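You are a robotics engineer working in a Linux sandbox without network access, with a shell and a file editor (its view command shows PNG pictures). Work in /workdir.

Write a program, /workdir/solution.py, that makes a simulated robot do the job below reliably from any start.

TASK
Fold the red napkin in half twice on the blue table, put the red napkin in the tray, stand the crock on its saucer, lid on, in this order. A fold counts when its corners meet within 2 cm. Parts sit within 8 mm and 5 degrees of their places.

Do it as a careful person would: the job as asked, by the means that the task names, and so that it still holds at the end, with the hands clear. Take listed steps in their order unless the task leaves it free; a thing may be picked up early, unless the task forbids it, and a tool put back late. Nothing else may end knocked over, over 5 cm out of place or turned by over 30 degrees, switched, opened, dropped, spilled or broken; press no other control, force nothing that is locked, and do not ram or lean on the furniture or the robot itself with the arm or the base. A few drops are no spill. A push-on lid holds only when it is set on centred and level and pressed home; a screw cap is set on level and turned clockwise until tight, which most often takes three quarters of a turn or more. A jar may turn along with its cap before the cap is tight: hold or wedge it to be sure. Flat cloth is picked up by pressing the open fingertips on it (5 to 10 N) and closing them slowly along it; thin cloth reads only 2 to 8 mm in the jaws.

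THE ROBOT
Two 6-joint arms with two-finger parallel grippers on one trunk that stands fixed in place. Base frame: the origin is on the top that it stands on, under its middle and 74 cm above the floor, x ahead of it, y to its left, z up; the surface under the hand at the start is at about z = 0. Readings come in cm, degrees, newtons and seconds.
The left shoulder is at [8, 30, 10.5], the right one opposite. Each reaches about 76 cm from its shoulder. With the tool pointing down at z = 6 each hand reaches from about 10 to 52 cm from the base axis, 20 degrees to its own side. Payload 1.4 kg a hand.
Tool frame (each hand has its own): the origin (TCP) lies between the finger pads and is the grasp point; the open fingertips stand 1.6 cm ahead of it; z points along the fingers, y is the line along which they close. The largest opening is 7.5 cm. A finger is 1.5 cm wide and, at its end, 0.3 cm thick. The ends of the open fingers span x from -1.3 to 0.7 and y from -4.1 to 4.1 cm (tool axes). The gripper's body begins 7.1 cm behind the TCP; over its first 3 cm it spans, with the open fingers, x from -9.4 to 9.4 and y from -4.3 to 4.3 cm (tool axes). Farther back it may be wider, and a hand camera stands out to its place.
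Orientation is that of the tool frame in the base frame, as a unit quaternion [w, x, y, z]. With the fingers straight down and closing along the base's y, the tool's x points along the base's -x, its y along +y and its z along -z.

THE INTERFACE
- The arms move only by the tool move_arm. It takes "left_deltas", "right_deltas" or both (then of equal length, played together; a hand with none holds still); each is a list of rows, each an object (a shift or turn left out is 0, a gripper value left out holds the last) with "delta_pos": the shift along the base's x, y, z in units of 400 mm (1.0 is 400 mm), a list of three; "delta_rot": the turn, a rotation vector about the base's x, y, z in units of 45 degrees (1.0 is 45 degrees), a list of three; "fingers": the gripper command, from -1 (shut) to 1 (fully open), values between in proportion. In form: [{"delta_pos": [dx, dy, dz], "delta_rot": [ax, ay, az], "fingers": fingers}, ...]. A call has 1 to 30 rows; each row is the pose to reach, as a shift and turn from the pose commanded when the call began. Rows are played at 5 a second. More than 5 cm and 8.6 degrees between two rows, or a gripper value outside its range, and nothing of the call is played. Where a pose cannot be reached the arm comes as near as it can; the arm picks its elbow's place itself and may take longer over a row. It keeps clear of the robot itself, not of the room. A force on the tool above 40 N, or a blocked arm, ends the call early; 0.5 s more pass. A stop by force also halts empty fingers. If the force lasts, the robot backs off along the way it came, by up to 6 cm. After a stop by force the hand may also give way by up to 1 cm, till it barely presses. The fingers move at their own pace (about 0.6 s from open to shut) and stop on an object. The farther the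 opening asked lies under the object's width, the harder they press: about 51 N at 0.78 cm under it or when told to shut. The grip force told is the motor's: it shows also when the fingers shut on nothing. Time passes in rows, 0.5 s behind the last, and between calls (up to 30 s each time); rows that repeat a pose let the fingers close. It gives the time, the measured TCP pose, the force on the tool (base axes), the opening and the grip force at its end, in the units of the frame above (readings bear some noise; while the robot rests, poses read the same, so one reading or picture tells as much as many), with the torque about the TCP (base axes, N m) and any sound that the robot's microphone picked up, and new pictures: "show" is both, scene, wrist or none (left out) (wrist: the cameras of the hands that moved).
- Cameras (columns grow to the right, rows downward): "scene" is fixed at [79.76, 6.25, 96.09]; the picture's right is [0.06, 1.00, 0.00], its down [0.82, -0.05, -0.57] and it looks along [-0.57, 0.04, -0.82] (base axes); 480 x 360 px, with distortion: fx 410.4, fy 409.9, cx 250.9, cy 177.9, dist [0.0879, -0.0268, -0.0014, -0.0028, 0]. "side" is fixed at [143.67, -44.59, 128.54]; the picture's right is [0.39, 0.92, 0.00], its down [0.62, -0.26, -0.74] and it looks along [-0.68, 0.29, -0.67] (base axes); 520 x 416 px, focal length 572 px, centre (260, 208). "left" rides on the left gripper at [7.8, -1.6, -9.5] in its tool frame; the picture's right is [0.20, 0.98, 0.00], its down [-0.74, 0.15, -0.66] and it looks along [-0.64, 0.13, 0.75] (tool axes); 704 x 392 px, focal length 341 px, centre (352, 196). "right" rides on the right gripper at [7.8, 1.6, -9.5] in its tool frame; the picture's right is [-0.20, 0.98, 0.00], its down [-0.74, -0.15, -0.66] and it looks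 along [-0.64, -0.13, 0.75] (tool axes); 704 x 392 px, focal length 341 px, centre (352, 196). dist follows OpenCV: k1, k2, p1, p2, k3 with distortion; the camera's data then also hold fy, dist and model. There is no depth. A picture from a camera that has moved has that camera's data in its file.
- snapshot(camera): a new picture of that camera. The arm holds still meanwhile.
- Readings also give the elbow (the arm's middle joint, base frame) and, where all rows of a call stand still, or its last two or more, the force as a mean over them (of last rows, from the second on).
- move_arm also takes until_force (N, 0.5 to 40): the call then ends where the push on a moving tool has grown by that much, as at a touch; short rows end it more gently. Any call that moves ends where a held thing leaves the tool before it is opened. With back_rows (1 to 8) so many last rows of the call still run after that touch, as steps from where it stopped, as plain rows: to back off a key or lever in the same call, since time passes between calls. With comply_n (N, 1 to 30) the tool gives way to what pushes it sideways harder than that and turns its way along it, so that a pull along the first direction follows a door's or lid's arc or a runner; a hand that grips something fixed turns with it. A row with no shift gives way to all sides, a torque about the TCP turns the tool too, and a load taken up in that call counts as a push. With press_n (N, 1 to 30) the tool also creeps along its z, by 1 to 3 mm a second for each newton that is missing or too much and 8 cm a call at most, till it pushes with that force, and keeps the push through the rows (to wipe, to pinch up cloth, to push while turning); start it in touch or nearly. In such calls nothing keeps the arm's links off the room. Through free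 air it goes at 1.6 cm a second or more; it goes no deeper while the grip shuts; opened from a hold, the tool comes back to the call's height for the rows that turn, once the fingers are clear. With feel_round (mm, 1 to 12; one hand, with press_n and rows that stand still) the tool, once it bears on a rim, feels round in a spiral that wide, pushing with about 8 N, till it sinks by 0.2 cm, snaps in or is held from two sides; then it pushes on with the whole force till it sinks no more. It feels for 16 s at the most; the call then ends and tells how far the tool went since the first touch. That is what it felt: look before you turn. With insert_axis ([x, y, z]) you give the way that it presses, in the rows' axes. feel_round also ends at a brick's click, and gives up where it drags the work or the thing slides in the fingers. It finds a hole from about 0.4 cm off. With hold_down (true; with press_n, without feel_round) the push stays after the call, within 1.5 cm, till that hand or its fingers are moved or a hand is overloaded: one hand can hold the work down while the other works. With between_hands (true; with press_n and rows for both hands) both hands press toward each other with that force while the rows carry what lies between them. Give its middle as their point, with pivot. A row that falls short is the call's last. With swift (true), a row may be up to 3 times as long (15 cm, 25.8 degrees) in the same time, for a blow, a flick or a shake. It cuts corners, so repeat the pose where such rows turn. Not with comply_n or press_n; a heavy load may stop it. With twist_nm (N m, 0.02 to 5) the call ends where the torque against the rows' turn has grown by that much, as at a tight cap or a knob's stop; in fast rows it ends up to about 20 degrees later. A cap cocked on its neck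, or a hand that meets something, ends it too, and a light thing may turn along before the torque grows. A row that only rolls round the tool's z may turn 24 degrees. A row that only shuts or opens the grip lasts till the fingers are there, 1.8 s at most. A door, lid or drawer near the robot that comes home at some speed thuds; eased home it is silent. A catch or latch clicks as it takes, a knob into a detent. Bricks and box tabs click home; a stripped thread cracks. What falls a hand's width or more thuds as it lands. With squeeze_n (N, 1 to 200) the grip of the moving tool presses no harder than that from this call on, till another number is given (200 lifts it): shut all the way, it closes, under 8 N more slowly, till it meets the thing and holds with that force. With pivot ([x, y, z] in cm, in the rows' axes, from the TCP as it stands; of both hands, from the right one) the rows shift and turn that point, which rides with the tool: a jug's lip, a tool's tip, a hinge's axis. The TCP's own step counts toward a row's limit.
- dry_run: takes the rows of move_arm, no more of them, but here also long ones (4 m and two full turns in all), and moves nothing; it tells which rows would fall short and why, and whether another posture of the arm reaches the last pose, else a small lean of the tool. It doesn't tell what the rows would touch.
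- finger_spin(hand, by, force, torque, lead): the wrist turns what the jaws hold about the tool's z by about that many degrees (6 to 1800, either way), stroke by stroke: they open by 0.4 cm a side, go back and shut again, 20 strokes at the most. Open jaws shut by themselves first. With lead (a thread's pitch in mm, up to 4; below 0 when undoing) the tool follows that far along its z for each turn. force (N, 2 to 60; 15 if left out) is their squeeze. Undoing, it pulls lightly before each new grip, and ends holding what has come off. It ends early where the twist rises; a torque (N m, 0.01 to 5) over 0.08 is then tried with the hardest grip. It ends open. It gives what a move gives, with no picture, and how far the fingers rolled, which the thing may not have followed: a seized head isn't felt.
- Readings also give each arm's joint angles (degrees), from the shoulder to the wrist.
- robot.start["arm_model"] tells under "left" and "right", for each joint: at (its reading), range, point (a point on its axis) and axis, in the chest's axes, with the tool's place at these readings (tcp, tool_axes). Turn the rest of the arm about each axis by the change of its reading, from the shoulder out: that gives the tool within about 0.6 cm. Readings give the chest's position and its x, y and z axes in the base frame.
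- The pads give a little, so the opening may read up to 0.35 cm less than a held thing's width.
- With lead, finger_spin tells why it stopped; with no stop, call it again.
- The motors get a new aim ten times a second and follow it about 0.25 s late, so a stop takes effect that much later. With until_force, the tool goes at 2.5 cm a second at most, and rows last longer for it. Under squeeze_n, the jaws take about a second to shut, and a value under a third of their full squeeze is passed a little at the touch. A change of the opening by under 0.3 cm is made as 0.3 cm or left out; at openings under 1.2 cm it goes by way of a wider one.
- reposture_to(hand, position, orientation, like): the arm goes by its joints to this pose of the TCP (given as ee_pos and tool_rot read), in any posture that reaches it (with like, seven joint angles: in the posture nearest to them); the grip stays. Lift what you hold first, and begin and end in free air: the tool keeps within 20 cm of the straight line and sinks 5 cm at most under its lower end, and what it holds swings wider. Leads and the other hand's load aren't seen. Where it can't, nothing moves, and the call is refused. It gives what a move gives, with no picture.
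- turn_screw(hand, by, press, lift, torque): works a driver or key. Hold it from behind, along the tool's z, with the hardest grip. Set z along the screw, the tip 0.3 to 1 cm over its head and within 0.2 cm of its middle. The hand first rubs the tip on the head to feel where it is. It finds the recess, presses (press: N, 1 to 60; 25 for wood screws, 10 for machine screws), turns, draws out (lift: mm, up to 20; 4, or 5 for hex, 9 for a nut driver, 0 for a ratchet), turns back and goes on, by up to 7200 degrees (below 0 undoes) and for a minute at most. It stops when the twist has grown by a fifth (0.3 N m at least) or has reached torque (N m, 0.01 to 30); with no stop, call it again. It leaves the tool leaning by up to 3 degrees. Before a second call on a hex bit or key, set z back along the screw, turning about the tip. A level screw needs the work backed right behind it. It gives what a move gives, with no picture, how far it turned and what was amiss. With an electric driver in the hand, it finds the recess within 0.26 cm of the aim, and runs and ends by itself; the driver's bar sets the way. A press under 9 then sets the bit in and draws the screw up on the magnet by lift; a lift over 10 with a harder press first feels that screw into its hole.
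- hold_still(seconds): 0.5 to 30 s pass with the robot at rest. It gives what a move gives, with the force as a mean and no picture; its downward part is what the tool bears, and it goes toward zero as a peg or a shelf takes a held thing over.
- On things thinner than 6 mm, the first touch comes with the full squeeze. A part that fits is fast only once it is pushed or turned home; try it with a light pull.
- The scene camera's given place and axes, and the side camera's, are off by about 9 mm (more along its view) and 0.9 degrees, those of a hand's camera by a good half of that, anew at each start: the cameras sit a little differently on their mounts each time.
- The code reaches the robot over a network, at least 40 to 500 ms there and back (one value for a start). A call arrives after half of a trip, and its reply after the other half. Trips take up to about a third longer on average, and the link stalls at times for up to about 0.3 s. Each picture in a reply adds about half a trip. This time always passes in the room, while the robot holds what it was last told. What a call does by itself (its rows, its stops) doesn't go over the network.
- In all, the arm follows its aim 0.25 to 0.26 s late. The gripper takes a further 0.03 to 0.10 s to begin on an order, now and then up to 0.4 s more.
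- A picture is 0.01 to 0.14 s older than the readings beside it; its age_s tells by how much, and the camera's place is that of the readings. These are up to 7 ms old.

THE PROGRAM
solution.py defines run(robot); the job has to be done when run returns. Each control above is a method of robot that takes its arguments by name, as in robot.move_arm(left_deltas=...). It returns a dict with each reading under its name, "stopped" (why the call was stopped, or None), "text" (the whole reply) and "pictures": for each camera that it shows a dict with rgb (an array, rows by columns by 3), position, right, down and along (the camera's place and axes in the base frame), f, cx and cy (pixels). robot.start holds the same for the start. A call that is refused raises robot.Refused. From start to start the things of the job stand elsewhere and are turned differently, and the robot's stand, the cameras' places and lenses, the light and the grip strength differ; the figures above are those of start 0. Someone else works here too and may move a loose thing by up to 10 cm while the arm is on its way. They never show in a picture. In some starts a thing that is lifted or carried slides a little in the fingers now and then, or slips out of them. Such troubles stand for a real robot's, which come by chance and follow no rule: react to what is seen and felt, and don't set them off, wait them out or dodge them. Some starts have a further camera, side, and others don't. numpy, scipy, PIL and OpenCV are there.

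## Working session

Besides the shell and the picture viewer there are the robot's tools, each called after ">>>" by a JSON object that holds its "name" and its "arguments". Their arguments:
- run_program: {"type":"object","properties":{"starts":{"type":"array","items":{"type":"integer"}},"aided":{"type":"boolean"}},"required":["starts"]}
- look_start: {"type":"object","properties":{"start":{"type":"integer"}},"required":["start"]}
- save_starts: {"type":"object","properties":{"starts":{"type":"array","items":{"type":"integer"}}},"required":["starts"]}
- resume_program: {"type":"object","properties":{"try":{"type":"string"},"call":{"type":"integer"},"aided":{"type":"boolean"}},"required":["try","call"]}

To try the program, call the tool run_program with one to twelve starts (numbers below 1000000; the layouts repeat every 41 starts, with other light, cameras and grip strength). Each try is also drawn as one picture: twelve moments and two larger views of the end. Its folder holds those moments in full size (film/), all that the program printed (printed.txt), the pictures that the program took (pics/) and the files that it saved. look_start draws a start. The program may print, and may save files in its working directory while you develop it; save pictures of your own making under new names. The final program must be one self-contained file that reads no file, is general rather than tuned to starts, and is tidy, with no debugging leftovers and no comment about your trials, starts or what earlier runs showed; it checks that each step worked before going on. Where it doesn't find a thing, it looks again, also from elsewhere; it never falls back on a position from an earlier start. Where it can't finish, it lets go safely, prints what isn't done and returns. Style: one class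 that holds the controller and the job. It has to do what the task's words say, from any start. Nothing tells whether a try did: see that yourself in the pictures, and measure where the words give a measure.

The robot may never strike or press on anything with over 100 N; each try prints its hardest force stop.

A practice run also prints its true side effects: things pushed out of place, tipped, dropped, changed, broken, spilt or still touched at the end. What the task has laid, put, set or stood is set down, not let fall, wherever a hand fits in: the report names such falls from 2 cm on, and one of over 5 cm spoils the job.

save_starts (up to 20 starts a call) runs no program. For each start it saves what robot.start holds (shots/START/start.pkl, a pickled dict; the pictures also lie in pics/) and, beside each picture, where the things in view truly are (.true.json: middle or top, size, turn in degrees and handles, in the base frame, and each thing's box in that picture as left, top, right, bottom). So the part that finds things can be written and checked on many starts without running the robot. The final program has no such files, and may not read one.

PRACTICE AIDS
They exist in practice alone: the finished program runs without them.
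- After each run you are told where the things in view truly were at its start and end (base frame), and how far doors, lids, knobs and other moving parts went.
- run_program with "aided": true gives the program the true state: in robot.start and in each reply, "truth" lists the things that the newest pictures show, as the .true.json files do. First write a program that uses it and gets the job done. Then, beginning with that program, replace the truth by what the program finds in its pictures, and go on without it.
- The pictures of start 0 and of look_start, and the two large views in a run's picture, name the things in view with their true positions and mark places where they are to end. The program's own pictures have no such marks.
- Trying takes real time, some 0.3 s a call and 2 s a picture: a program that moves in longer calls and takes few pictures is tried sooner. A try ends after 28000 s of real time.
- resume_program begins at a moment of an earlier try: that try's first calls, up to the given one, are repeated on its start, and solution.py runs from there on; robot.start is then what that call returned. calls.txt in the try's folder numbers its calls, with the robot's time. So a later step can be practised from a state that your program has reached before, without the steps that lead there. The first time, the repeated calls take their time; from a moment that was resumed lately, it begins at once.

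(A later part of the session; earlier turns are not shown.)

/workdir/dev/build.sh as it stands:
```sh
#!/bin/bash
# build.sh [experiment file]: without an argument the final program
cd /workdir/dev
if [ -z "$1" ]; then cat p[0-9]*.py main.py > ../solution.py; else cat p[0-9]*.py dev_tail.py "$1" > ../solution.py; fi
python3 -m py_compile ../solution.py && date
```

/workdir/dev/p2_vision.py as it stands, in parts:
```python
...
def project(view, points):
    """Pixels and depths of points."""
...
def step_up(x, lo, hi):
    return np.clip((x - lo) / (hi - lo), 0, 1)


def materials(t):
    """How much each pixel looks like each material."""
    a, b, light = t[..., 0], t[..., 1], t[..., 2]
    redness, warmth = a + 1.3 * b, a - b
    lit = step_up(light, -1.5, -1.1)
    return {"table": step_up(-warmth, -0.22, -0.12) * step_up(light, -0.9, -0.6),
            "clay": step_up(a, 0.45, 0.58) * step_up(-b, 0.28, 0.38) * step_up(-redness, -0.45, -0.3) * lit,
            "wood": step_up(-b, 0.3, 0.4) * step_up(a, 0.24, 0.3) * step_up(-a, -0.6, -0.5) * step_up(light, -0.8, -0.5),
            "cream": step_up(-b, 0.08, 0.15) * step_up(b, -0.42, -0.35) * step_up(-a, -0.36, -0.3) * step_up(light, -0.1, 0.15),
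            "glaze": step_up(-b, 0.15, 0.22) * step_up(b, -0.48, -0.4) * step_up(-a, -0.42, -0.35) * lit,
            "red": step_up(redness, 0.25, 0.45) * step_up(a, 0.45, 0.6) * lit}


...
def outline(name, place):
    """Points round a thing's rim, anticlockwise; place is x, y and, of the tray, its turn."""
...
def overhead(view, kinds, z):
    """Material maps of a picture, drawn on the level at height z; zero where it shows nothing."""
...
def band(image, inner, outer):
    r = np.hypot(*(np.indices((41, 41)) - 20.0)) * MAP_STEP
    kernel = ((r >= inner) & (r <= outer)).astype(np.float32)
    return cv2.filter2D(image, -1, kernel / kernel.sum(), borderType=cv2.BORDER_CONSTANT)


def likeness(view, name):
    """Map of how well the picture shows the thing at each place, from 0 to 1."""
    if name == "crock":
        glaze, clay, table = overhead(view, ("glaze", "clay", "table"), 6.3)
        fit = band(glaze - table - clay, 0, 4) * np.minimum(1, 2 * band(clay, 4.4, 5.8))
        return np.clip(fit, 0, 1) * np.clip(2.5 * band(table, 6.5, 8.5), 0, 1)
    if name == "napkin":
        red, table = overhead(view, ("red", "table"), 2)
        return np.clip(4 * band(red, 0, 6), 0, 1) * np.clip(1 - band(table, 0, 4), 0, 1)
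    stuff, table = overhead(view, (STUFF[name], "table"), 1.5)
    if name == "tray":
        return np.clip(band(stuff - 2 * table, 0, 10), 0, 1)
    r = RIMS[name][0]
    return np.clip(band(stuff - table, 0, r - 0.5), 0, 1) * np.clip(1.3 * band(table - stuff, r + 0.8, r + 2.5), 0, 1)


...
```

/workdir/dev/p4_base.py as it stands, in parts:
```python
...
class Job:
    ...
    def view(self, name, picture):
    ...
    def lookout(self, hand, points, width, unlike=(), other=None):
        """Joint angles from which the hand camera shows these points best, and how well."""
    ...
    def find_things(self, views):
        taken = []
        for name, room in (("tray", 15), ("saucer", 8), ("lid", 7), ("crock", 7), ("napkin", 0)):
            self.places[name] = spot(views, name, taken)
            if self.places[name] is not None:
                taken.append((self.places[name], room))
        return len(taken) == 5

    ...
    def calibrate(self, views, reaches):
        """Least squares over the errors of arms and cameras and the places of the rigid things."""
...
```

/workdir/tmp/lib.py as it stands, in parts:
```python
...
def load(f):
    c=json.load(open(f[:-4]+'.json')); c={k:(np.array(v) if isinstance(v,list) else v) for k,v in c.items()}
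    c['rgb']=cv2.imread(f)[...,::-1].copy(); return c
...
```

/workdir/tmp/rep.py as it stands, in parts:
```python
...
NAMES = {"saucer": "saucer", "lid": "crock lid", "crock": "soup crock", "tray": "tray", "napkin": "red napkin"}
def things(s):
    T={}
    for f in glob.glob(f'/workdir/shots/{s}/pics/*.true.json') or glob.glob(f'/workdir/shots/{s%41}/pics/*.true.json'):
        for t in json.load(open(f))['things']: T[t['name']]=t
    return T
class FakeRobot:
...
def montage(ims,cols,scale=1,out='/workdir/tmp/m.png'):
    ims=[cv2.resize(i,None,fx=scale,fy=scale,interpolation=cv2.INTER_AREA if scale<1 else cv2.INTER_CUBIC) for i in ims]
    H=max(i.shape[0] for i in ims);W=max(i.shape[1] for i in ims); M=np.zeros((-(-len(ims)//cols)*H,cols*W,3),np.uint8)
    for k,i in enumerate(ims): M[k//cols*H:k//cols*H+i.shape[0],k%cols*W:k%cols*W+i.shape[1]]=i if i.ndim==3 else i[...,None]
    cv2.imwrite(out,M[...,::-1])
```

```bash
cd /workdir; cat dev/p4_base.py; cat dev/dev_tail.py; cat dev/x4.py; cat tmp/rep.py; cat tmp/t.py
```

```text
# ---------------------------------------------------------------- controller and job

class Unfinished(Exception):
    """A step of the job could not be done."""


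REST = {"left": vec(20, -15, 65, 80, 0, 0), "right": vec(-20, -15, 65, 80, 0, 0)}
SPREAD = np.r_[1.2, 1.2, 1.2, 2, 1.5, 2.5, np.full(3, 0.35), np.full(3, 0.4)]  # of joint and mount errors


class Job:
    def __init__(self, robot):
        self.robot = robot
        self.state = robot.start
        self.errors = {h: np.zeros(12) for h in HANDS}
        self.errors.update(scene=np.zeros(6), side=np.zeros(6))
        self.aim = {h: self.reading(h) for h in HANDS}
        self.jaws = {h: 7.5 for h in HANDS}
        self.places = {}
        self.lookouts = {}

    # ------------------------------------------------------------ moving

    def reading(self, hand):
        return vec(*self.state[hand + "_ee_pos"]), from_quat(self.state[hand + "_tool_rot"])

    def angles(self, hand):
        return joints(hand, *self.reading(hand))

    def pose(self, hand):
        """Where the tool truly is."""
        return forward(hand, self.angles(hand) + self.errors[hand][:6])

    def width(self, hand):
        return self.state[hand + "_width"]

    def command(self, hand, p, R):
        """The joint readings at which the tool truly has this pose."""
        q = joints(hand, np.asarray(p, float), R)
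        if q is None:
            raise Unfinished("a place is out of reach")
        q = q - self.errors[hand][:6]
        q[3] = min(q[3], 87.0)
        return q

    def play(self, tracks, jaws=None, **options):
        """Send each hand through its joint angles, a row each; jaws gives openings in cm, one or one a row."""
        count = max(len(t) for t in tracks.values())
        for first in range(0, count, 30):
            rows = {}
            for hand, track in tracks.items():
                p0, R0 = self.aim[hand]
                opening = np.broadcast_to((jaws or {}).get(hand, self.jaws[hand]), count)
                rows[hand + "_deltas"] = []
                for k in range(first, min(count, first + 30)):
                    p, R = self.aim[hand] = forward(hand, track[min(k, len(track) - 1)])
                    self.jaws[hand] = float(opening[k])
                    rows[hand + "_deltas"].append({"delta_pos": ((p - p0) / 40).tolist(),
                                                   "delta_rot": (rotvec(R @ R0.T) / 45).tolist(),
                                                   "fingers": min(1.0, self.jaws[hand] / 3.75 - 1)})
            self.state = self.robot.move_arm(**rows, **options)
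            if self.state["stopped"] or "out of reach" in self.state["text"]:
                for hand in tracks:
                    self.aim[hand] = self.reading(hand)
                return False
        return True

    def thin(self, routes, step):
        """Rows along finely sampled joint routes, none longer than step cm or the matching turn."""
        lengths = []
        for hand, route in routes.items():
            poses = [forward(hand, q) for q in route]
            lengths.append([max(np.linalg.norm(b[0] - a[0]) / step,
                                np.linalg.norm(rotvec(b[1] @ a[1].T)) / max(7.5, 1.65 * step))
                            for a, b in zip(poses, poses[1:])])
        way = np.r_[0, np.cumsum(np.max(lengths, axis=0) + 1e-6)]
        marks = np.linspace(0, way[-1], math.ceil(way[-1]) + 1)[1:]
        return {h: np.array([np.interp(marks, way, j) for j in np.transpose(r)]).T for h, r in routes.items()}

    def aimed(self, hand):
        return joints(hand, *self.aim[hand])

    def swing(self, goals, jaws=None, step=7.0, **options):
        """Go by the joints to these angles, with empty hands or in free air."""
        routes = {}
        for hand, goal in goals.items():
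            route = np.linspace(self.aimed(hand), goal, 21)
            floor = min(forward(hand, route[0])[0][2], forward(hand, goal)[0][2], 14)
            for q in route[1:-1]:
                while forward(hand, q)[0][2] < floor and q[1] > -30:
                    q[1] -= 1
            routes[hand] = route
        tracks = {h: np.vstack([t, t[-1:]]) for h, t in self.thin(routes, step).items()}
        return self.play(tracks, jaws, swift=step > 4.6, **options)

    def glide(self, ways, jaws=None, step=4.0, **options):
        """Take each hand in straight lines through its list of true poses."""
        routes = {}
        for hand, way in ways.items():
            way = [forward(hand, self.aimed(hand) + self.errors[hand][:6])] + list(way)
            route = [self.aimed(hand)]
            for (p0, R0), (p1, R1) in zip(way, way[1:]):
                spin = rotvec(R1 @ R0.T)
                for s in np.linspace(0, 1, 9)[1:]:
                    R = Rotation.from_rotvec(spin * s, degrees=True).as_matrix() @ R0
                    route.append(self.command(hand, p0 + (p1 - p0) * s, R))
            routes[hand] = route
        return self.play(self.thin(routes, step), jaws, **options)

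    def settle(self, goals, within=0.15, tries=3):
        """Take out what the soft joints lag behind these true poses."""
        for _ in range(tries):
            tracks = {}
            for hand, (p, R) in goals.items():
                if np.linalg.norm(self.pose(hand)[0] - p) > within:
                    tracks[hand] = [self.aimed(hand) + np.clip(self.command(hand, p, R) - self.angles(hand), -2, 2)]
                    tracks[hand][0][3] = min(tracks[hand][0][3], 87.0)
            if not tracks:
                break
            self.play(tracks)

    def hold(self, jaws, rows=1, **options):
        return self.play({h: [self.aimed(h)] * rows for h in jaws}, jaws, **options)

    # ------------------------------------------------------------ seeing

    def placed(self, view, errors=None):
        """The view with its camera where it truly was."""
        e = self.errors[view["name"]] if errors is None else errors
        if view["name"] in HANDS:
            p, R = forward(view["name"], view["q"] + e[:6])
            at, axes = self.mount(view["name"], e)
            return dict(view, at=p + R @ at, axes=axes @ R.T)
        spin = Rotation.from_rotvec(e[3:], degrees=True).as_matrix()
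        return dict(view, at=view["given"][0] + e[:3], axes=view["given"][1] @ spin.T)

    def mount(self, hand, errors=None):
        e = self.errors[hand] if errors is None else errors
        return CAMERA_AT[hand] + e[6:9], CAMERA_AXES[hand] @ Rotation.from_rotvec(e[9:], degrees=True).as_matrix().T

    def view(self, name, picture):
        rgb = np.asarray(picture["rgb"])
        smooth = cv2.GaussianBlur(rgb.astype(np.float32), (0, 0), 0.8)
        view = {"name": name, "rgb": rgb, "f": picture["f"], "fy": picture.get("fy", picture["f"]),
                "cx": picture["cx"], "cy": picture["cy"], "dist": picture.get("dist"),
                "given": (vec(*picture["position"]), np.array([picture["right"], picture["down"], picture["along"]])),
                "tints": tints(rgb), "warm": smooth[..., 0] - smooth[..., 2], "free": np.ones(rgb.shape[:2], np.uint8)}
        view["is"] = materials(view["tints"])
        if name in HANDS:
            view["q"], view["width"] = self.angles(name), self.width(name)
            view["free"] = unhidden(*self.mount(name), view["width"], 7 if self.errors[name].any() else 20)
        return self.placed(view)

    def look(self, name):
        return self.view(name, self.robot.snapshot(camera=name)["pictures"][name])

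    def lookout_table(self, hand):
        """Random postures at base angle 0 from which the hand camera looks downward."""
        if hand not in self.lookouts:
            rng = np.random.default_rng(0)
            rows = []
            for q in rng.uniform([0, -28, 32, 55, -55, -112], [0, 65, 125, 85, 55, 112], (4000, 6)):
                p, R = forward(hand, q)
                at, axes = p + R @ CAMERA_AT[hand], CAMERA_AXES[hand] @ R.T
                if p[2] > 13 and at[2] > 17 and axes[2, 2] < -0.45 and p[0] > 16:
                    rows.append((q, at - vec(*BASE[hand], 0), axes))
            self.lookouts[hand] = [np.array(column) for column in zip(*rows)]
        return self.lookouts[hand]

    def lookout(self, hand, points, width, unlike=(), other=None):
        """Joint angles from which the hand camera shows these points best, and how well."""
        qs, at, axes = self.lookout_table(hand)
        free = unhidden(*self.mount(hand), width, 18)
        free[:14], free[-14:], free[:, :14], free[:, -14:] = 0, 0, 0, 0
        local = points - vec(*BASE[hand], 0)
        ranked = []
        for az in np.clip(heading(local.mean(0)) + np.arange(-30, 31, 10), -95, 95):
            sight = (local @ turn(UP, az))[None] - at[:, None]
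            d = np.einsum("nij,nkj->nki", axes, sight)
            uv = (vec(352, 196) + 340.7 * d[..., :2] / np.maximum(d[..., 2:], 0.5)).astype(int)
            seen = free[np.clip(uv[..., 1], 0, 391), np.clip(uv[..., 0], 0, 703)].mean(1)
            far = np.linalg.norm(sight, axis=2)
            merit = (30 / far * (sight[..., 2] / far) ** 2).min(1) * seen ** 6
            q = qs + vec(az, 0, 0, 0, 0, 0)
            score = merit * np.exp(-np.abs(q - self.aimed(hand)).max(1) / 600)
            for used in unlike:
                score = score * step_up(np.abs(q - used).max(1), 0, 110)
            ranked += [(score[i], merit[i], q[i]) for i in np.argsort(-score)[:6]]
        others = np.vstack([POLE, body(OTHER[hand], self.aimed(OTHER[hand]) if other is None else other)])
        for score, merit, q in sorted(ranked, key=lambda r: -r[0]):
            if gap(body(hand, q)[2:], others) > 4:
                return q - self.errors[hand][:6], merit
        return REST[hand], 0.0

    # ------------------------------------------------------------ finding the things, and the arms' errors

    def visit(self, goals, width=7.5):
        """Pictures from the hand cameras at these joint angles."""
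        self.swing(goals, {h: width for h in goals}, step=9.0)
        return [self.look(h) for h in goals]

    def find_things(self, views):
        taken = []
        for name, room in (("tray", 15), ("saucer", 8), ("lid", 7), ("crock", 7), ("napkin", 0)):
            self.places[name] = spot(views, name, taken)
            if self.places[name] is not None:
                taken.append((self.places[name], room))
        return len(taken) == 5

    def survey(self):
        """Find every thing, and fit the errors of joints and cameras to the things' outlines."""
        views = [self.view(n, p) for n, p in self.state["pictures"].items()]
        self.glide({h: [(self.pose(h)[0] + 5 * UP, turn(self.pose(h)[1][:, 1], 15) @ self.pose(h)[1])] for h in HANDS})
        sweep = [(-10, -28, -105), (30, 28, 105), (70, -28, -105), (-30, 28, 105), (20, 0, 0), (85, 28, 105)]
        for k, (az, side, roll) in enumerate(sweep):
            views += self.visit({h: vec(az, -10, 65, 84, side, roll) * MIRROR[h] for h in HANDS})
            if k in (1, 2):
                views += [self.look(n) for n in ("scene", "side") if n in self.robot.start["pictures"]]
            if k and self.find_things(views):
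                break
        else:
            raise Unfinished("not found: " + ", ".join(n for n, p in self.places.items() if p is None))
        self.calibrate(views, (30, 14, 7))
        used = {h: [v["q"] for v in views if v["name"] == h] for h in HANDS}
        for k in range(4):
            goals = {}
            for hand in HANDS:
                near = sorted(STUFF, key=lambda n: np.linalg.norm(self.places[n][:2] - BASE[hand]))
                near = [n for n in near if np.linalg.norm(self.places[n][:2] - BASE[hand]) < 48] or near[:1]
                name = near[k % len(near)]
                goals[hand] = self.lookout(hand, outline(name, self.places[name])[::4], 7.5, used[hand][1:],
                                           goals.get(OTHER[hand], REST[OTHER[hand]]))[0]
                used[hand].append(goals[hand])
            views += self.visit(goals)
        self.calibrate(views, (14, 7, 4))
        return views

    def calibrate(self, views, reaches):
        """Least squares over the errors of arms and cameras and the places of the rigid things."""
        names = list(self.errors) + list(STUFF)
        value = lambda n: self.errors[n] if n in self.errors else self.places[n]
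        ends = np.cumsum([len(value(n)) for n in names])
        part = {n: np.arange(end - len(value(n)), end) for n, end in zip(names, ends)}
        x = np.concatenate([value(n) for n in names])
        mean, spread = x.copy(), np.full(len(x), 3.0)
        for n in self.errors:
            mean[part[n]], spread[part[n]] = 0, SPREAD if n in HANDS else 0.6
        tips = {(h, side): [] for h in HANDS for side in (-1, 1)}
        for view in views:
            if view["name"] in HANDS and view["width"] > 7.3:
                for side, uv in view.setdefault("tips", fingertips(view)).items():
                    tips[view["name"], side].append(uv)

        def tip_misfit(hand, side, uv):
            def misfit(x):
                at, axes = self.mount(hand, x[part[hand]])
                return (project(dict(HAND_LENS, at=at, axes=axes), tip_point(side, 7.5))[0] - uv) / 1.2
            return misfit, part[hand][6:], 99.0, 1.0

        def rim_misfit(view, reach):
            now = self.placed(view, x[part[view["name"]]])
            seen = {n: rim_edges(now, n, x[part[n]], reach if view["name"] in HANDS else reach / 2) for n in STUFF}
            seen = {n: s for n, s in seen.items() if len(s[0]) > 7}

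            def misfit(x):
                now = self.placed(view, x[part[view["name"]]])
                return np.concatenate([((project(now, outline(n, x[part[n]])[k])[0] - uv) * normal).sum(1)
                                       for n, (k, uv, normal) in seen.items()])
            count = sum(len(s[0]) for s in seen.values())
            noise = 1.5 if view["name"] in HANDS else 0.7
            return misfit, np.concatenate([part[n] for n in [view["name"], *seen]]), reach / 3, \
                min(1, 10 / count) / noise ** 2 if count else 0

        for reach in reaches:
            terms = [tip_misfit(h, side, np.median(uv, axis=0)) for (h, side), uv in tips.items() if uv]
            terms += [t for t in (rim_misfit(v, reach) for v in views) if t[3]]
            slopes = [np.transpose([(f(x + 0.01 * (np.arange(len(x)) == i)) - f(x)) * 100 for i in used])
                      for f, used, _, _ in terms]
            for _ in range(6):
                H, g = np.diag(spread ** -2), (x - mean) / spread ** 2
                for (f, used, scale, weight), J in zip(terms, slopes):
                    r = f(x)
                    w = weight / (1 + (r / scale) ** 2)
                    H[np.ix_(used, used)] += J.T @ (J * w[:, None])
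                    g[used] += J.T @ (w * r)
                x = x - np.linalg.solve(H, g)
        for n in names:
            value(n)[:] = x[part[n]]


import pickle, time, traceback
np.set_printoptions(precision=2, suppress=True, linewidth=200)
NAMES = {"saucer": "saucer", "lid": "crock lid", "crock": "soup crock", "tray": "tray", "napkin": "red napkin"}


class Spy:
    """Passes calls on to the robot and notes what comes back."""
    def __init__(self, robot, job):
        self._r, self._j, self.start, self.Refused = robot, job, robot.start, robot.Refused

    def __getattr__(self, name):
        def call(**kw):
            r = getattr(self._r, name)(**kw)
            self._j.note(name, kw, r)
            return r
        return call


class Dev(Job):
    def __init__(self, robot):
        self.truth, self.calls, self.shots, self.t0 = {}, 0, 0, time.time()
        self.logf = open("log.txt", "w")
        self.trace = open("trace.pkl", "wb")
        super().__init__(Spy(robot, self))
        self.calls = -1
        self.note("start", {}, robot.start)

    def note(self, name, kw, r):
        self.calls += 1
        for t in r.get("truth") or []:
            self.truth[t["name"]] = t
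        if name not in ("snapshot", "start"):
            extra = [l for l in r["text"].split("\n") if not l.startswith(("left_", "right_", "time", "chest", "left joints", "right joints"))]
            if extra:
                self.log("   !", name, extra)
            if "left_ee_pos" in r:
                pickle.dump(("move", self.calls, {h: self.aimed(h) for h in HANDS}, {k: v for k, v in r.items() if k not in ("pictures", "text")}), self.trace)

    def log(self, *a):
        print(f"[{self.calls} {self.state['time']:.0f}s]", *a, file=self.logf, flush=True)

    def view(self, name, picture):
        v = super().view(name, picture)
        pickle.dump(("view", self.calls, name, {k: x for k, x in picture.items() if k != "rgb"}, {k: x for k, x in self.state.items() if k not in ("pictures", "text")},
                     {k: x.copy() for k, x in self.errors.items()}, {k: None if x is None else np.array(x) for k, x in self.places.items()}, dict(self.truth)), self.trace)
        self.trace.flush()
        v["call"] = self.calls
        return v

    def say(self, h, tag=""):
        p, R = self.pose(h)
        self.log(tag, h, p, "lag", self.reading(h)[0] - self.aim[h][0], "F", self.state.get(h + "_mean force", self.state[h + "_force"]), "w", self.width(h))

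    def nap(self):
        t = self.truth.get("red napkin")
        if t:
            self.log("   nap", t["own_corners"], t["lies_open"], t["top_z"])
            return np.array(t["own_corners"])

    def report_places(self):
        self.log("errors", self.errors["left"], self.errors["right"])
        if self.truth:
            self.log("place err", *[f"{n} {self.places[n][:2] - self.truth[NAMES[n]]['centre'][:2]}" for n in STUFF], "yaw", self.places["tray"][2])


def run(robot):
    job = Dev(robot)
    try:
        experiment(job)
    except Exception:
        job.log(traceback.format_exc())
        print(traceback.format_exc()[-400:])
    job.log("real", round(time.time() - job.t0))

def experiment(j):
    j.survey()
    j.report_places()
import json,glob,pickle,sys,os
for _f in sorted(glob.glob('/workdir/dev/p[0-9]*.py')): exec(compile(open(_f).read(),_f,'exec'))
np.set_printoptions(precision=2,suppress=True,linewidth=200)
NAMES = {"saucer": "saucer", "lid": "crock lid", "crock": "soup crock", "tray": "tray", "napkin": "red napkin"}
def things(s):
    T={}
    for f in glob.glob(f'/workdir/shots/{s}/pics/*.true.json') or glob.glob(f'/workdir/shots/{s%41}/pics/*.true.json'):
        for t in json.load(open(f))['things']: T[t['name']]=t
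    return T
class FakeRobot:
    def __init__(s,start): s.start=start
def trace(run):
    out=[]
    with open(f'/workdir/runs/{run}/trace.pkl','rb') as f:
        while True:
            try: out.append(pickle.load(f))
            except Exception: return out
def replay(run,calls=None,fresh=False):
    """job, views as they were (or with zero errors when fresh)"""
    tr=[t for t in trace(run) if t[0]=='view']; j=Job(FakeRobot(tr[0][4])); V=[]
    for _,call,name,pic,state,errors,places,truth in tr:
        if calls is not None and call not in calls: continue
        j.state=state
        if not fresh: j.errors=errors; j.places=places
        v=j.view(name,dict(pic,rgb=cv2.imread(f'/workdir/runs/{run}/pics/{call:03d}_{name}.png')[...,::-1].copy())); v['call']=call; v['truth']=truth; v['places']=places; V.append(v)
    return j,V
def montage(ims,cols,scale=1,out='/workdir/tmp/m.png'):
    ims=[cv2.resize(i,None,fx=scale,fy=scale,interpolation=cv2.INTER_AREA if scale<1 else cv2.INTER_CUBIC) for i in ims]
    H=max(i.shape[0] for i in ims);W=max(i.shape[1] for i in ims); M=np.zeros((-(-len(ims)//cols)*H,cols*W,3),np.uint8)
    for k,i in enumerate(ims): M[k//cols*H:k//cols*H+i.shape[0],k%cols*W:k%cols*W+i.shape[1]]=i if i.ndim==3 else i[...,None]
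    cv2.imwrite(out,M[...,::-1])
exec(open('tmp/rep.py').read())
import time
for s in sorted(int(s) for s in os.listdir('shots')):
    d=pickle.load(open(f'shots/{s}/start.pkl','rb')); T=things(s); j=Job(FakeRobot(d)); t=time.time()
    V=[j.view(n,p) for n,p in d['pictures'].items()]; ok=j.find_things(V); t1=time.time()-t
    e={n:None if p is None else round(float(np.linalg.norm(p[:2]-T[NAMES[n]]['centre'][:2])),1) for n,p in j.places.items()}
    if not ok or max(e.values())>3 or s==0: print(s,e,j.places['tray'],round(t1,1))
    if s==0:
        t=time.time(); j.calibrate(V,(30,14,7)); print(time.time()-t,j.errors,j.places)
        t=time.time(); print(j.lookout('left',outline('tray',j.places['tray'])[::4],7.5),time.time()-t)
```

```bash
cd /workdir; sed -i 's/turn(self.pose(h)\[1\]\[:, 1\], 15)/turn(self.pose(h)[1][:, 1], -15)/' dev/p4_base.py
cat > tmp/t.py <<'E'
exec(open('tmp/rep.py').read())
import time
for s in sorted(int(s) for s in os.listdir('shots')):
    d=pickle.load(open(f'shots/{s}/start.pkl','rb')); T=things(s); j=Job(FakeRobot(d)); t=time.time()
    V=[j.view(n,p) for n,p in d['pictures'].items()]; ok=j.find_things(V); t1=time.time()-t
    e={n:None if p is None or NAMES[n] not in T else round(float(np.linalg.norm(p[:2]-T[NAMES[n]]['centre'][:2])),1) for n,p in j.places.items()}
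    bad={n:x for n,x in e.items() if x is None or x>3}
    if bad: print(s,len(V),bad)
    if ok and s<4:
        t=time.time(); j.calibrate(V,(30,14,7)); print(time.time()-t,j.errors['left'])
        t=time.time(); print(j.lookout('left',outline('tray',j.places['tray'])[::4],7.5),time.time()-t)
E
python3 tmp/t.py; dev/build.sh x4.py
```

```text
0 4 {'crock': None}
1 4 {'crock': None, 'napkin': 6.7}
2 4 {'crock': None}
3 4 {'crock': None}
6 4 {'crock': None, 'napkin': 3.3}
7 4 {'crock': None}
8 4 {'crock': None}
9 4 {'crock': None}
10 4 {'napkin': 7.0}
11 4 {'crock': None}
12 4 {'crock': None}
14 4 {'crock': None}
15 4 {'crock': None}
16 4 {'crock': None}
17 4 {'crock': None, 'napkin': 6.1}
19 4 {'crock': None, 'napkin': 6.4}
21 4 {'crock': None, 'napkin': 6.4}
22 4 {'saucer': 5.2, 'lid': 6.5, 'crock': None, 'napkin': 3.5}
23 4 {'crock': None, 'napkin': 7.9}
24 4 {'crock': None}
25 4 {'crock': None, 'napkin': None}
26 4 {'crock': None, 'napkin': 3.6}
28 4 {'crock': None, 'napkin': 4.1}
29 4 {'crock': None}
30 4 {'crock': None}
31 4 {'napkin': 3.3}
32 4 {'crock': None, 'napkin': 4.1}
33 4 {'crock': None, 'napkin': 4.9}
34 4 {'lid': 3.4}
35 4 {'crock': None}
36 4 {'crock': None, 'napkin': 4.6}
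37 4 {'crock': None, 'napkin': 4.3}
39 4 {'crock': None}
42 4 {'napkin': 7.3}
43 4 {'crock': None}
46 4 {'crock': None, 'napkin': 3.9}
49 4 {'napkin': 3.9}
50 4 {'lid': 3.1}
55 4 {'napkin': None}
62 4 {'napkin': 4.9}
64 4 {'crock': None, 'napkin': 7.6}
69 4 {'napkin': 4.3}
87 4 {'crock': None}
96 4 {'crock': None}
100 4 {'crock': None}
103 4 {'napkin': 5.4}
141 4 {'crock': None}
143 4 {'crock': None}
182 4 {'crock': None}
223 4 {'crock': 3.2}
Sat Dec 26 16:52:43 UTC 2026
```

```bash
cd /workdir; cat > tmp/t.py <<'E'
exec(open('tmp/rep.py').read())
ims=[]
for s in (0,1,2,3,6,7,8,9):
    d=pickle.load(open(f'shots/{s}/start.pkl','rb')); T=things(s); j=Job(FakeRobot(d))
    V=[j.view(n,p) for n,p in d['pictures'].items()]
    c=np.array(T['soup crock']['centre']); c[2]=6.3
    for v in V:
        uv,dep=project(v,c); u,w=uv.astype(int)
        if dep>3 and 0<u<v['rgb'].shape[1] and 0<w<v['rgb'].shape[0]:
            r=int(v['f']*9/dep)
            cut=lambda im: cv2.resize(cv2.getRectSubPix(im,(2*r,2*r),(float(u),float(w))),(110,110))
            m=(np.dstack([v['is']['clay'],v['is']['glaze'],v['is']['table']])*255).astype(np.uint8)
            ims+= [cut(v['rgb']),cut(m)]
            print(s,v['name'],v['tints'][w,u],likeness(v,'crock').max())
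montage(ims,10)
E
python3 tmp/t.py
```

```text
0 scene [ 0.33 -0.31 -1.45] 0.11875139
0 side [ 0.25 -0.24 -0.04] 0.08634816
1 scene [ 0.25 -0.25  0.16] 0.20625886
1 right [ 0.17 -0.23 -1.1 ] 4.021486e-17
1 side [ 0.25 -0.26  0.01] 0.28514925
2 scene [ 0.24 -0.26 -0.13] 0.007730905
2 side [ 0.2  -0.14 -0.73] 0.032816764
3 scene [ 0.27 -0.29  0.04] 0.27788988
3 right [ 0.26 -0.32 -0.41] 0.15693243
3 side [ 0.25 -0.24  0.22] 0.10306608
6 scene [ 0.23 -0.25  0.34] 0.04561972
6 side [ 0.23 -0.24  0.25] 0.1991345
7 scene [ 0.23 -0.25  0.03] 0.29309908
7 side [ 0.23 -0.25 -0.12] 0.17052628
8 scene [ 0.24 -0.25  0.21] 0.061976455
8 right [ 0.18 -0.2  -1.32] 1.791135e-17
8 side [ 0.25 -0.26  0.18] 0.28375217
9 scene [ 0.25 -0.28 -0.18] 0.07119352
9 right [ 0.27 -0.34 -0.49] 0.23487715
9 side [ 0.26 -0.26  0.02] 0.10665012
```

View /workdir/tmp/m.png

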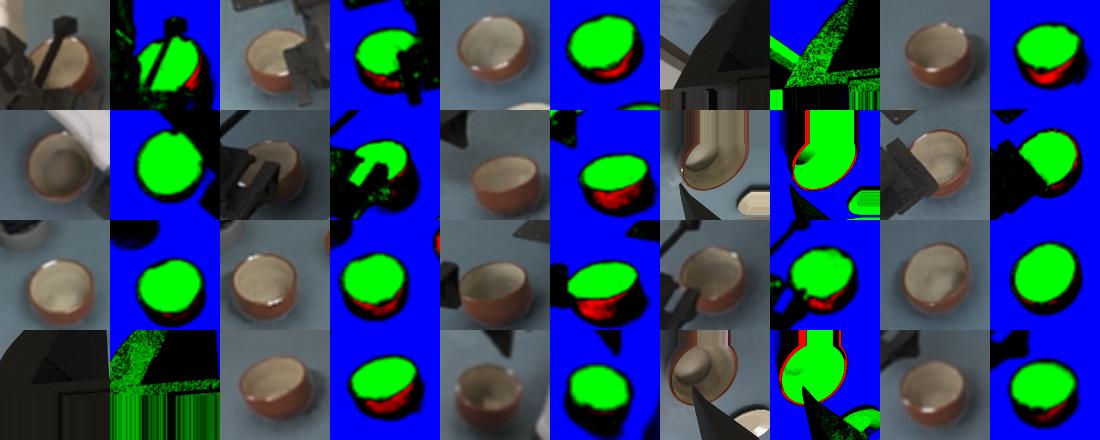

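```bash
cd /workdir; python3 - <<'E'
import re
s=open('dev/p2_vision.py').read()
s=s.replace('''        glaze, clay, table = overhead(view, ("glaze", "clay", "table"), 6.3)
        fit = band(glaze - table - clay, 0, 4) * np.minimum(1, 2 * band(clay, 4.4, 5.8))''','''        glaze, rust, table = overhead(view, ("glaze", "rust", "table"), 6.3)
        fit = np.clip(band(glaze - table - rust, 0, 4), 0, 1) * np.minimum(1, 3 * band(rust, 4.4, 6.2))''')
s=s.replace('''            "wood": step_up''','''            "rust": step_up(a, 0.32, 0.45) * step_up(-b, 0.15, 0.25) * step_up(-redness, -0.5, -0.35) * lit,
            "wood": step_up''')
open('dev/p2_vision.py','w').write(s)
E
cat > tmp/t.py <<'E'
exec(open('tmp/rep.py').read())
import time
for s in sorted(int(s) for s in os.listdir('shots')):
    d=pickle.load(open(f'shots/{s}/start.pkl','rb')); T=things(s); j=Job(FakeRobot(d)); t=time.time()
    V=[j.view(n,p) for n,p in d['pictures'].items()]; ok=j.find_things(V); t1=time.time()-t
    e={n:None if p is None or NAMES[n] not in T else round(float(np.linalg.norm(p[:2]-T[NAMES[n]]['centre'][:2])),1) for n,p in j.places.items()}
    bad={n:x for n,x in e.items() if (x is None or x>3) and n!='napkin'}
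    if bad: print(s,len(V),bad)
    if ok and s<4:
        t=time.time(); j.calibrate(V,(30,14,7)); print(time.time()-t,j.errors['left'])
        t=time.time(); print(j.lookout('left',outline('tray',j.places['tray'])[::4],7.5),time.time()-t)
E
python3 tmp/t.py; dev/build.sh x4.py
```

```text
0.12040305137634277 [-0.08  0.08 -0.26 -1.43 -1.33  0.3   0.28  0.16 -0.13  0.01  0.03  0.  ]
(array([ 24.4 ,   6.97,  79.52,  76.  , -16.68, -56.58]), np.float64(0.1641190721693207)) 0.27790379524230957
0.10654759407043457 [ 0.    0.    0.    0.    0.    0.    0.38  0.48 -0.74 -0.34 -0.03  0.14]
(array([  -7.64,   16.2 ,   64.98,   76.02,  -36.82, -101.48]), np.float64(0.21389513272567554)) 0.2900073528289795
0.1401047706604004 [ 0.71  0.1  -0.12 -0.82 -1.59 -4.13  0.33 -0.35 -0.04  0.16  0.07 -0.03]
(array([ 27.03,  -6.06,  84.22,  82.98,  14.47, 115.12]), np.float64(0.17034267888798546)) 0.2674217224121094
0.13115692138671875 [-0.85 -0.19 -0.1  -0.14  0.67  2.67 -0.16  0.03 -0.21 -0.1  -0.09  0.1 ]
(array([ -8.86, -11.89,  98.9 ,  69.52,  37.93, 101.77]), np.float64(0.17392384043932574)) 0.28151440620422363
22 4 {'saucer': 5.2, 'lid': 6.5}
34 4 {'lid': 3.4}
50 4 {'lid': 3.1}
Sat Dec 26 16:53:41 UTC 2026
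```

>>> {"name": "run_program", "arguments": {"starts": [0,1,6,13,18,20,21,22,25,34,59,100], "aided": true}}

```text
start 0: the program ran to its end; ended at 30 s after 21 calls; force stops 0; side effects: none; picture: runs/009_start0/film.png
truly, at the start (base frame, cm): red napkin middle [37.9, 9.1, 2.0], its own corners [[44.2, 6.7, 0.1], [40.2, 15.4, 0.1], [29.0, 13.9, 0.2], [40.5, 4.3, 2.8]], 18% lying open; blue table top [19.5, 10.0, 0.0], turned 90.0 degrees; tray tray top [38.0, 45.0, 0.6], turned 90.0 degrees; saucer middle [38.6, -16.1, 0.8], turned 8.0 degrees; soup crock middle [27.6, -35.5, 3.3], turned 54.0 degrees; crock lid middle [14.9, -9.9, 2.0], turned -35.0 degrees; tray middle [38.0, 45.0, 1.1], turned 90.0 degrees
truly, at the end (base frame, cm): red napkin middle [37.9, 9.1, 2.0], its own corners [[44.2, 6.7, 0.1], [40.2, 15.4, 0.1], [29.0, 13.9, 0.2], [40.5, 4.3, 2.8]], 18% lying open; blue table top [19.5, 10.0, 0.0], turned 90.0 degrees; tray tray top [38.0, 45.0, 0.6], turned 90.0 degrees; saucer middle [38.6, -16.1, 0.8], turned 8.0 degrees; soup crock middle [27.6, -35.5, 3.3], turned 54.0 degrees; crock lid middle [14.9, -9.9, 2.0], turned -35.0 degrees

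start 1: the program ran to its end; ended at 29 s after 21 calls; force stops 0; side effects: none; picture: runs/009_start1/film.png
truly, at the start (base frame, cm): red napkin middle [27.8, -27.8, 1.6], its own corners [[36.4, -27.3, 1.4], [28.4, -21.0, 0.1], [17.4, -26.3, 0.2], [25.6, -43.5, 0.1]], 28% lying open; blue table top [19.5, -30.0, 0.0], turned 90.0 degrees; tray tray top [38.0, 5.0, 0.6], turned 90.0 degrees; saucer middle [40.2, -73.2, 0.8], turned 6.0 degrees; soup crock middle [24.0, -77.4, 3.3], turned 18.0 degrees; crock lid middle [11.2, -50.1, 2.0], turned 45.0 degrees; tray middle [38.0, 5.0, 1.1], turned 90.0 degrees
truly, at the end (base frame, cm): red napkin middle [27.8, -27.8, 1.6], its own corners [[36.4, -27.3, 1.4], [28.4, -21.0, 0.1], [17.4, -26.3, 0.2], [25.6, -43.5, 0.1]], 28% lying open; blue table top [19.5, -30.0, 0.0], turned 90.0 degrees; tray tray top [38.0, 5.0, 0.6], turned 90.0 degrees; saucer middle [40.2, -73.2, 0.8], turned 6.0 degrees; soup crock middle [24.0, -77.4, 3.3], turned 18.0 degrees; crock lid middle [11.2, -50.1, 2.0], turned 45.0 degrees; tray middle [38.0, 5.0, 1.1], turned 90.0 degrees

start 6: the program ran to its end; ended at 23 s after 21 calls; force stops 0; side effects: none; picture: runs/009_start6/film.png
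truly, at the start (base frame, cm): red napkin middle [21.5, 37.1, 1.9], its own corners [[28.8, 32.8, 0.7], [26.2, 41.5, 0.1], [16.8, 45.3, 0.1], [18.5, 28.9, 0.1]], 20% lying open; blue table top [14.5, 35.0, 0.0], turned 90.0 degrees; tray tray top [33.0, 70.0, 0.6], turned 90.0 degrees; saucer middle [42.6, 2.8, 0.8], turned -134.0 degrees; soup crock middle [18.5, -1.3, 3.3], turned 119.0 degrees; crock lid middle [17.0, 17.7, 2.0], turned 47.0 degrees; tray middle [33.0, 70.0, 1.1], turned 90.0 degrees
truly, at the end (base frame, cm): red napkin middle [21.5, 37.1, 1.9], its own corners [[28.8, 32.8, 0.7], [26.2, 41.5, 0.1], [16.8, 45.3, 0.1], [18.5, 28.9, 0.1]], 20% lying open; blue table top [14.5, 35.0, 0.0], turned 90.0 degrees; tray tray top [33.0, 70.0, 0.6], turned 90.0 degrees; saucer middle [42.6, 2.8, 0.8], turned -134.0 degrees; soup crock middle [18.5, -1.3, 3.3], turned 119.0 degrees; crock lid middle [17.0, 17.7, 2.0], turned 47.0 degrees

start 13: the program ran to its end; ended at 27 s after 21 calls; force stops 0; side effects: none; picture: runs/009_start13/film.png
truly, at the start (base frame, cm): red napkin middle [33.0, 18.3, 2.1], its own corners [[40.5, 15.8, 0.1], [35.8, 22.6, 0.1], [25.2, 24.5, 0.1], [34.9, 10.7, 0.1]], 19% lying open; blue table top [19.5, 15.0, 0.0], turned 90.0 degrees; tray tray top [38.0, 50.0, 0.6], turned 90.0 degrees; saucer middle [42.8, -11.9, 0.8], turned -134.0 degrees; soup crock middle [22.8, -19.0, 3.3], turned 174.0 degrees; crock lid middle [14.5, 5.0, 2.0], turned 46.0 degrees; tray middle [38.0, 50.0, 1.1], turned 90.0 degrees
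truly, at the end (base frame, cm): red napkin middle [33.0, 18.3, 2.1], its own corners [[40.5, 15.8, 0.1], [35.8, 22.6, 0.1], [25.2, 24.5, 0.1], [34.9, 10.7, 0.1]], 19% lying open; blue table top [19.5, 15.0, 0.0], turned 90.0 degrees; tray tray top [38.0, 50.0, 0.6], turned 90.0 degrees; saucer middle [42.8, -11.9, 0.8], turned -134.0 degrees; soup crock middle [22.8, -19.0, 3.3], turned 174.0 degrees; crock lid middle [14.5, 5.0, 2.0], turned 46.0 degrees; tray middle [38.0, 50.0, 1.1], turned 90.0 degrees

start 18: the program ran to its end; ended at 26 s after 21 calls; force stops 0; side effects: none; picture: runs/009_start18/film.png
truly, at the start (base frame, cm): red napkin middle [29.8, -18.9, 2.0], its own corners [[36.7, -19.0, 0.5], [29.6, -12.0, 0.1], [18.5, -20.2, 0.2], [33.0, -24.6, 0.1]], 18% lying open; blue table top [14.5, -25.0, 0.0], turned 90.0 degrees; tray tray top [33.0, 10.0, 0.6], turned 90.0 degrees; saucer middle [36.2, -41.7, 0.8], turned -166.0 degrees; soup crock middle [5.5, -66.3, 3.3], turned -54.0 degrees; crock lid middle [15.0, -49.9, 2.0], turned -106.0 degrees; tray middle [33.0, 10.0, 1.1], turned 90.0 degrees
truly, at the end (base frame, cm): red napkin middle [29.8, -18.9, 2.0], its own corners [[36.7, -19.0, 0.5], [29.6, -12.0, 0.1], [18.5, -20.2, 0.2], [33.0, -24.6, 0.1]], 18% lying open; blue table top [14.5, -25.0, 0.0], turned 90.0 degrees; tray tray top [33.0, 10.0, 0.6], turned 90.0 degrees; saucer middle [36.2, -41.7, 0.8], turned -166.0 degrees; soup crock middle [5.5, -66.3, 3.3], turned -54.0 degrees; crock lid middle [15.0, -49.9, 2.0], turned -106.0 degrees; tray middle [33.0, 10.0, 1.1], turned 90.0 degrees

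start 20: the program ran to its end; ended at 18 s after 21 calls; force stops 0; side effects: none; picture: runs/009_start20/film.png
truly, at the start (base frame, cm): red napkin middle [41.3, 23.2, 2.3], its own corners [[42.8, 16.1, 0.5], [47.1, 23.3, 0.1], [41.1, 34.2, 0.1], [37.3, 18.6, 1.2]], 19% lying open; blue table top [27.9, 28.6, 0.0], turned 45.0 degrees; tray tray top [65.8, 40.3, 0.6], turned 45.0 degrees; saucer middle [14.9, -6.4, 0.8], turned -131.0 degrees; soup crock middle [5.8, 13.4, 3.3], turned -126.0 degrees; crock lid middle [29.3, 6.1, 2.0], turned 77.0 degrees; tray middle [65.8, 40.3, 1.1], turned 45.0 degrees
truly, at the end (base frame, cm): red napkin middle [41.3, 23.2, 2.3], its own corners [[42.8, 16.1, 0.5], [47.1, 23.3, 0.1], [41.1, 34.2, 0.1], [37.3, 18.6, 1.2]], 19% lying open; blue table top [27.9, 28.6, 0.0], turned 45.0 degrees; tray tray top [65.8, 40.3, 0.6], turned 45.0 degrees; saucer middle [14.9, -6.4, 0.8], turned -131.0 degrees; soup crock middle [5.8, 13.4, 3.3], turned -126.0 degrees; crock lid middle [29.3, 6.1, 2.0], turned 77.0 degrees

start 21: the program ran to its end; ended at 27 s after 21 calls; force stops 0; side effects: none; picture: runs/009_start21/film.png
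truly, at the start (base frame, cm): red napkin middle [19.9, -4.8, 1.6], its own corners [[28.1, -6.6, 0.1], [23.7, 2.0, 0.1], [10.6, 1.2, 0.1], [14.1, -19.4, 0.1]], 29% lying open; blue table top [14.5, -5.0, 0.0], turned 90.0 degrees; tray tray top [33.0, 30.0, 0.6], turned 90.0 degrees; saucer middle [39.3, -32.7, 0.8], turned -8.0 degrees; soup crock middle [14.2, -44.3, 3.3], turned -106.0 degrees; crock lid middle [21.0, -21.2, 2.0], turned 97.0 degrees; tray middle [33.0, 30.0, 1.1], turned 90.0 degrees
truly, at the end (base frame, cm): red napkin middle [19.9, -4.8, 1.6], its own corners [[28.1, -6.6, 0.1], [23.7, 2.0, 0.1], [10.6, 1.2, 0.1], [14.1, -19.4, 0.1]], 29% lying open; tray tray top [33.0, 30.0, 0.6], turned 90.0 degrees; saucer middle [39.3, -32.7, 0.8], turned -8.0 degrees; soup crock middle [14.2, -44.3, 3.3], turned -106.0 degrees; crock lid middle [21.0, -21.2, 2.0], turned 97.0 degrees; tray middle [33.0, 30.0, 1.1], turned 90.0 degrees

start 22: the program ran to its end; ended at 27 s after 21 calls; force stops 0; side effects: none; picture: runs/009_start22/film.png
truly, at the start (base frame, cm): red napkin middle [23.5, 9.1, 2.2], its own corners [[31.4, 7.3, 0.2], [25.5, 14.6, 0.1], [14.1, 13.6, 0.1], [24.4, 2.9, 0.9]], 18% lying open; blue table top [14.5, 5.0, 0.0], turned 90.0 degrees; tray tray top [33.0, 40.0, 0.6], turned 90.0 degrees; saucer middle [41.3, -17.7, 0.8], turned -14.0 degrees; soup crock middle [36.2, -35.7, 3.3], turned -10.0 degrees; crock lid middle [12.6, -13.8, 2.0], turned -51.0 degrees; tray middle [33.0, 40.0, 1.1], turned 90.0 degrees
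truly, at the end (base frame, cm): red napkin middle [23.5, 9.1, 2.2], its own corners [[31.4, 7.3, 0.2], [25.5, 14.6, 0.1], [14.1, 13.6, 0.1], [24.4, 2.9, 0.9]], 18% lying open; blue table top [14.5, 5.0, 0.0], turned 90.0 degrees; tray tray top [33.0, 40.0, 0.6], turned 90.0 degrees; saucer middle [41.3, -17.7, 0.8], turned -14.0 degrees; soup crock middle [36.2, -35.7, 3.3], turned -10.0 degrees; crock lid middle [12.6, -13.8, 2.0], turned -51.0 degrees

start 25: the program ran to its end; ended at 29 s after 21 calls; force stops 0; side effects: none; picture: runs/009_start25/film.png
truly, at the start (base frame, cm): red napkin middle [26.1, 10.6, 2.1], its own corners [[32.1, 6.2, 1.3], [29.8, 15.2, 0.1], [22.0, 20.1, 0.1], [25.2, 2.9, 1.9]], 20% lying open; blue table top [9.5, 10.0, 0.0], turned 90.0 degrees; tray tray top [28.0, 45.0, 0.6], turned 90.0 degrees; saucer middle [34.5, -17.8, 0.8], turned 104.0 degrees; soup crock middle [28.2, -38.7, 3.3], turned -40.0 degrees; crock lid middle [7.9, -14.6, 2.0], turned -15.0 degrees; tray middle [28.0, 45.0, 1.1], turned 90.0 degrees
truly, at the end (base frame, cm): red napkin middle [26.1, 10.6, 2.1], its own corners [[32.1, 6.2, 1.3], [29.8, 15.2, 0.1], [22.0, 20.1, 0.1], [25.2, 2.9, 1.9]], 20% lying open; blue table top [9.5, 10.0, 0.0], turned 90.0 degrees; tray tray top [28.0, 45.0, 0.6], turned 90.0 degrees; saucer middle [34.5, -17.8, 0.8], turned 104.0 degrees; soup crock middle [28.2, -38.7, 3.3], turned -40.0 degrees; crock lid middle [7.9, -14.6, 2.0], turned -15.0 degrees

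start 34: the program ran to its end; ended at 32 s after 21 calls; force stops 0; side effects: none; picture: runs/009_start34/film.png
truly, at the start (base frame, cm): red napkin middle [37.4, -6.8, 1.9], its own corners [[44.9, -10.2, 0.3], [40.8, -2.5, 0.1], [28.9, -1.3, 0.1], [25.9, -12.2, 0.1]], 23% lying open; blue table top [19.5, -10.0, 0.0], turned 90.0 degrees; tray tray top [38.0, 25.0, 0.6], turned 90.0 degrees; saucer middle [37.1, -37.0, 0.8], turned -109.0 degrees; soup crock middle [11.3, -47.2, 3.3], turned 111.0 degrees; crock lid middle [16.4, -19.1, 2.0], turned 173.0 degrees; tray middle [38.0, 25.0, 1.1], turned 90.0 degrees
truly, at the end (base frame, cm): red napkin middle [37.4, -6.8, 1.9], its own corners [[44.9, -10.2, 0.3], [40.8, -2.5, 0.1], [28.9, -1.3, 0.1], [25.9, -12.2, 0.1]], 23% lying open; blue table top [19.5, -10.0, 0.0], turned 90.0 degrees; tray tray top [38.0, 25.0, 0.6], turned 90.0 degrees; saucer middle [37.1, -37.0, 0.8], turned -109.0 degrees; soup crock middle [11.3, -47.2, 3.3], turned 111.0 degrees; crock lid middle [16.4, -19.1, 2.0], turned 173.0 degrees; tray middle [38.0, 25.0, 1.1], turned 90.0 degrees

start 59: the program ran to its end; ended at 28 s after 21 calls; force stops 0; side effects: none; picture: runs/009_start59/film.png
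truly, at the start (base frame, cm): red napkin middle [29.8, -18.9, 2.0], its own corners [[36.7, -19.0, 0.5], [29.6, -12.0, 0.1], [18.5, -20.2, 0.2], [33.0, -24.6, 0.1]], 18% lying open; blue table top [14.5, -25.0, 0.0], turned 90.0 degrees; tray tray top [33.0, 10.0, 0.6], turned 90.0 degrees; saucer middle [36.2, -41.7, 0.8], turned -166.0 degrees; soup crock middle [5.5, -66.3, 3.3], turned -54.0 degrees; crock lid middle [15.0, -49.9, 2.0], turned -106.0 degrees; tray middle [33.0, 10.0, 1.1], turned 90.0 degrees
truly, at the end (base frame, cm): red napkin middle [29.8, -18.9, 2.0], its own corners [[36.7, -19.0, 0.5], [29.6, -12.0, 0.1], [18.5, -20.2, 0.2], [33.0, -24.6, 0.1]], 18% lying open; blue table top [14.5, -25.0, 0.0], turned 90.0 degrees; tray tray top [33.0, 10.0, 0.6], turned 90.0 degrees; saucer middle [36.2, -41.7, 0.8], turned -166.0 degrees; soup crock middle [5.5, -66.3, 3.3], turned -54.0 degrees; crock lid middle [15.0, -49.9, 2.0], turned -106.0 degrees; tray middle [33.0, 10.0, 1.1], turned 90.0 degrees

start 100: the program ran to its end; ended at 36 s after 21 calls; force stops 0; side effects: none; picture: runs/009_start100/film.png
truly, at the start (base frame, cm): red napkin middle [29.8, -18.9, 2.0], its own corners [[36.7, -19.0, 0.5], [29.6, -12.0, 0.1], [18.5, -20.2, 0.2], [33.0, -24.6, 0.1]], 18% lying open; blue table top [14.5, -25.0, 0.0], turned 90.0 degrees; tray tray top [33.0, 10.0, 0.6], turned 90.0 degrees; saucer middle [36.2, -41.7, 0.8], turned -166.0 degrees; soup crock middle [5.5, -66.3, 3.3], turned -54.0 degrees; crock lid middle [15.0, -49.9, 2.0], turned -106.0 degrees; tray middle [33.0, 10.0, 1.1], turned 90.0 degrees
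truly, at the end (base frame, cm): red napkin middle [29.8, -18.9, 2.0], its own corners [[36.7, -19.0, 0.5], [29.6, -12.0, 0.1], [18.5, -20.2, 0.2], [33.0, -24.6, 0.1]], 18% lying open; blue table top [14.5, -25.0, 0.0], turned 90.0 degrees; tray tray top [33.0, 10.0, 0.6], turned 90.0 degrees; saucer middle [36.2, -41.7, 0.8], turned -166.0 degrees; soup crock middle [5.5, -66.3, 3.3], turned -54.0 degrees; crock lid middle [15.0, -49.9, 2.0], turned -106.0 degrees; tray middle [33.0, 10.0, 1.1], turned 90.0 degrees
```

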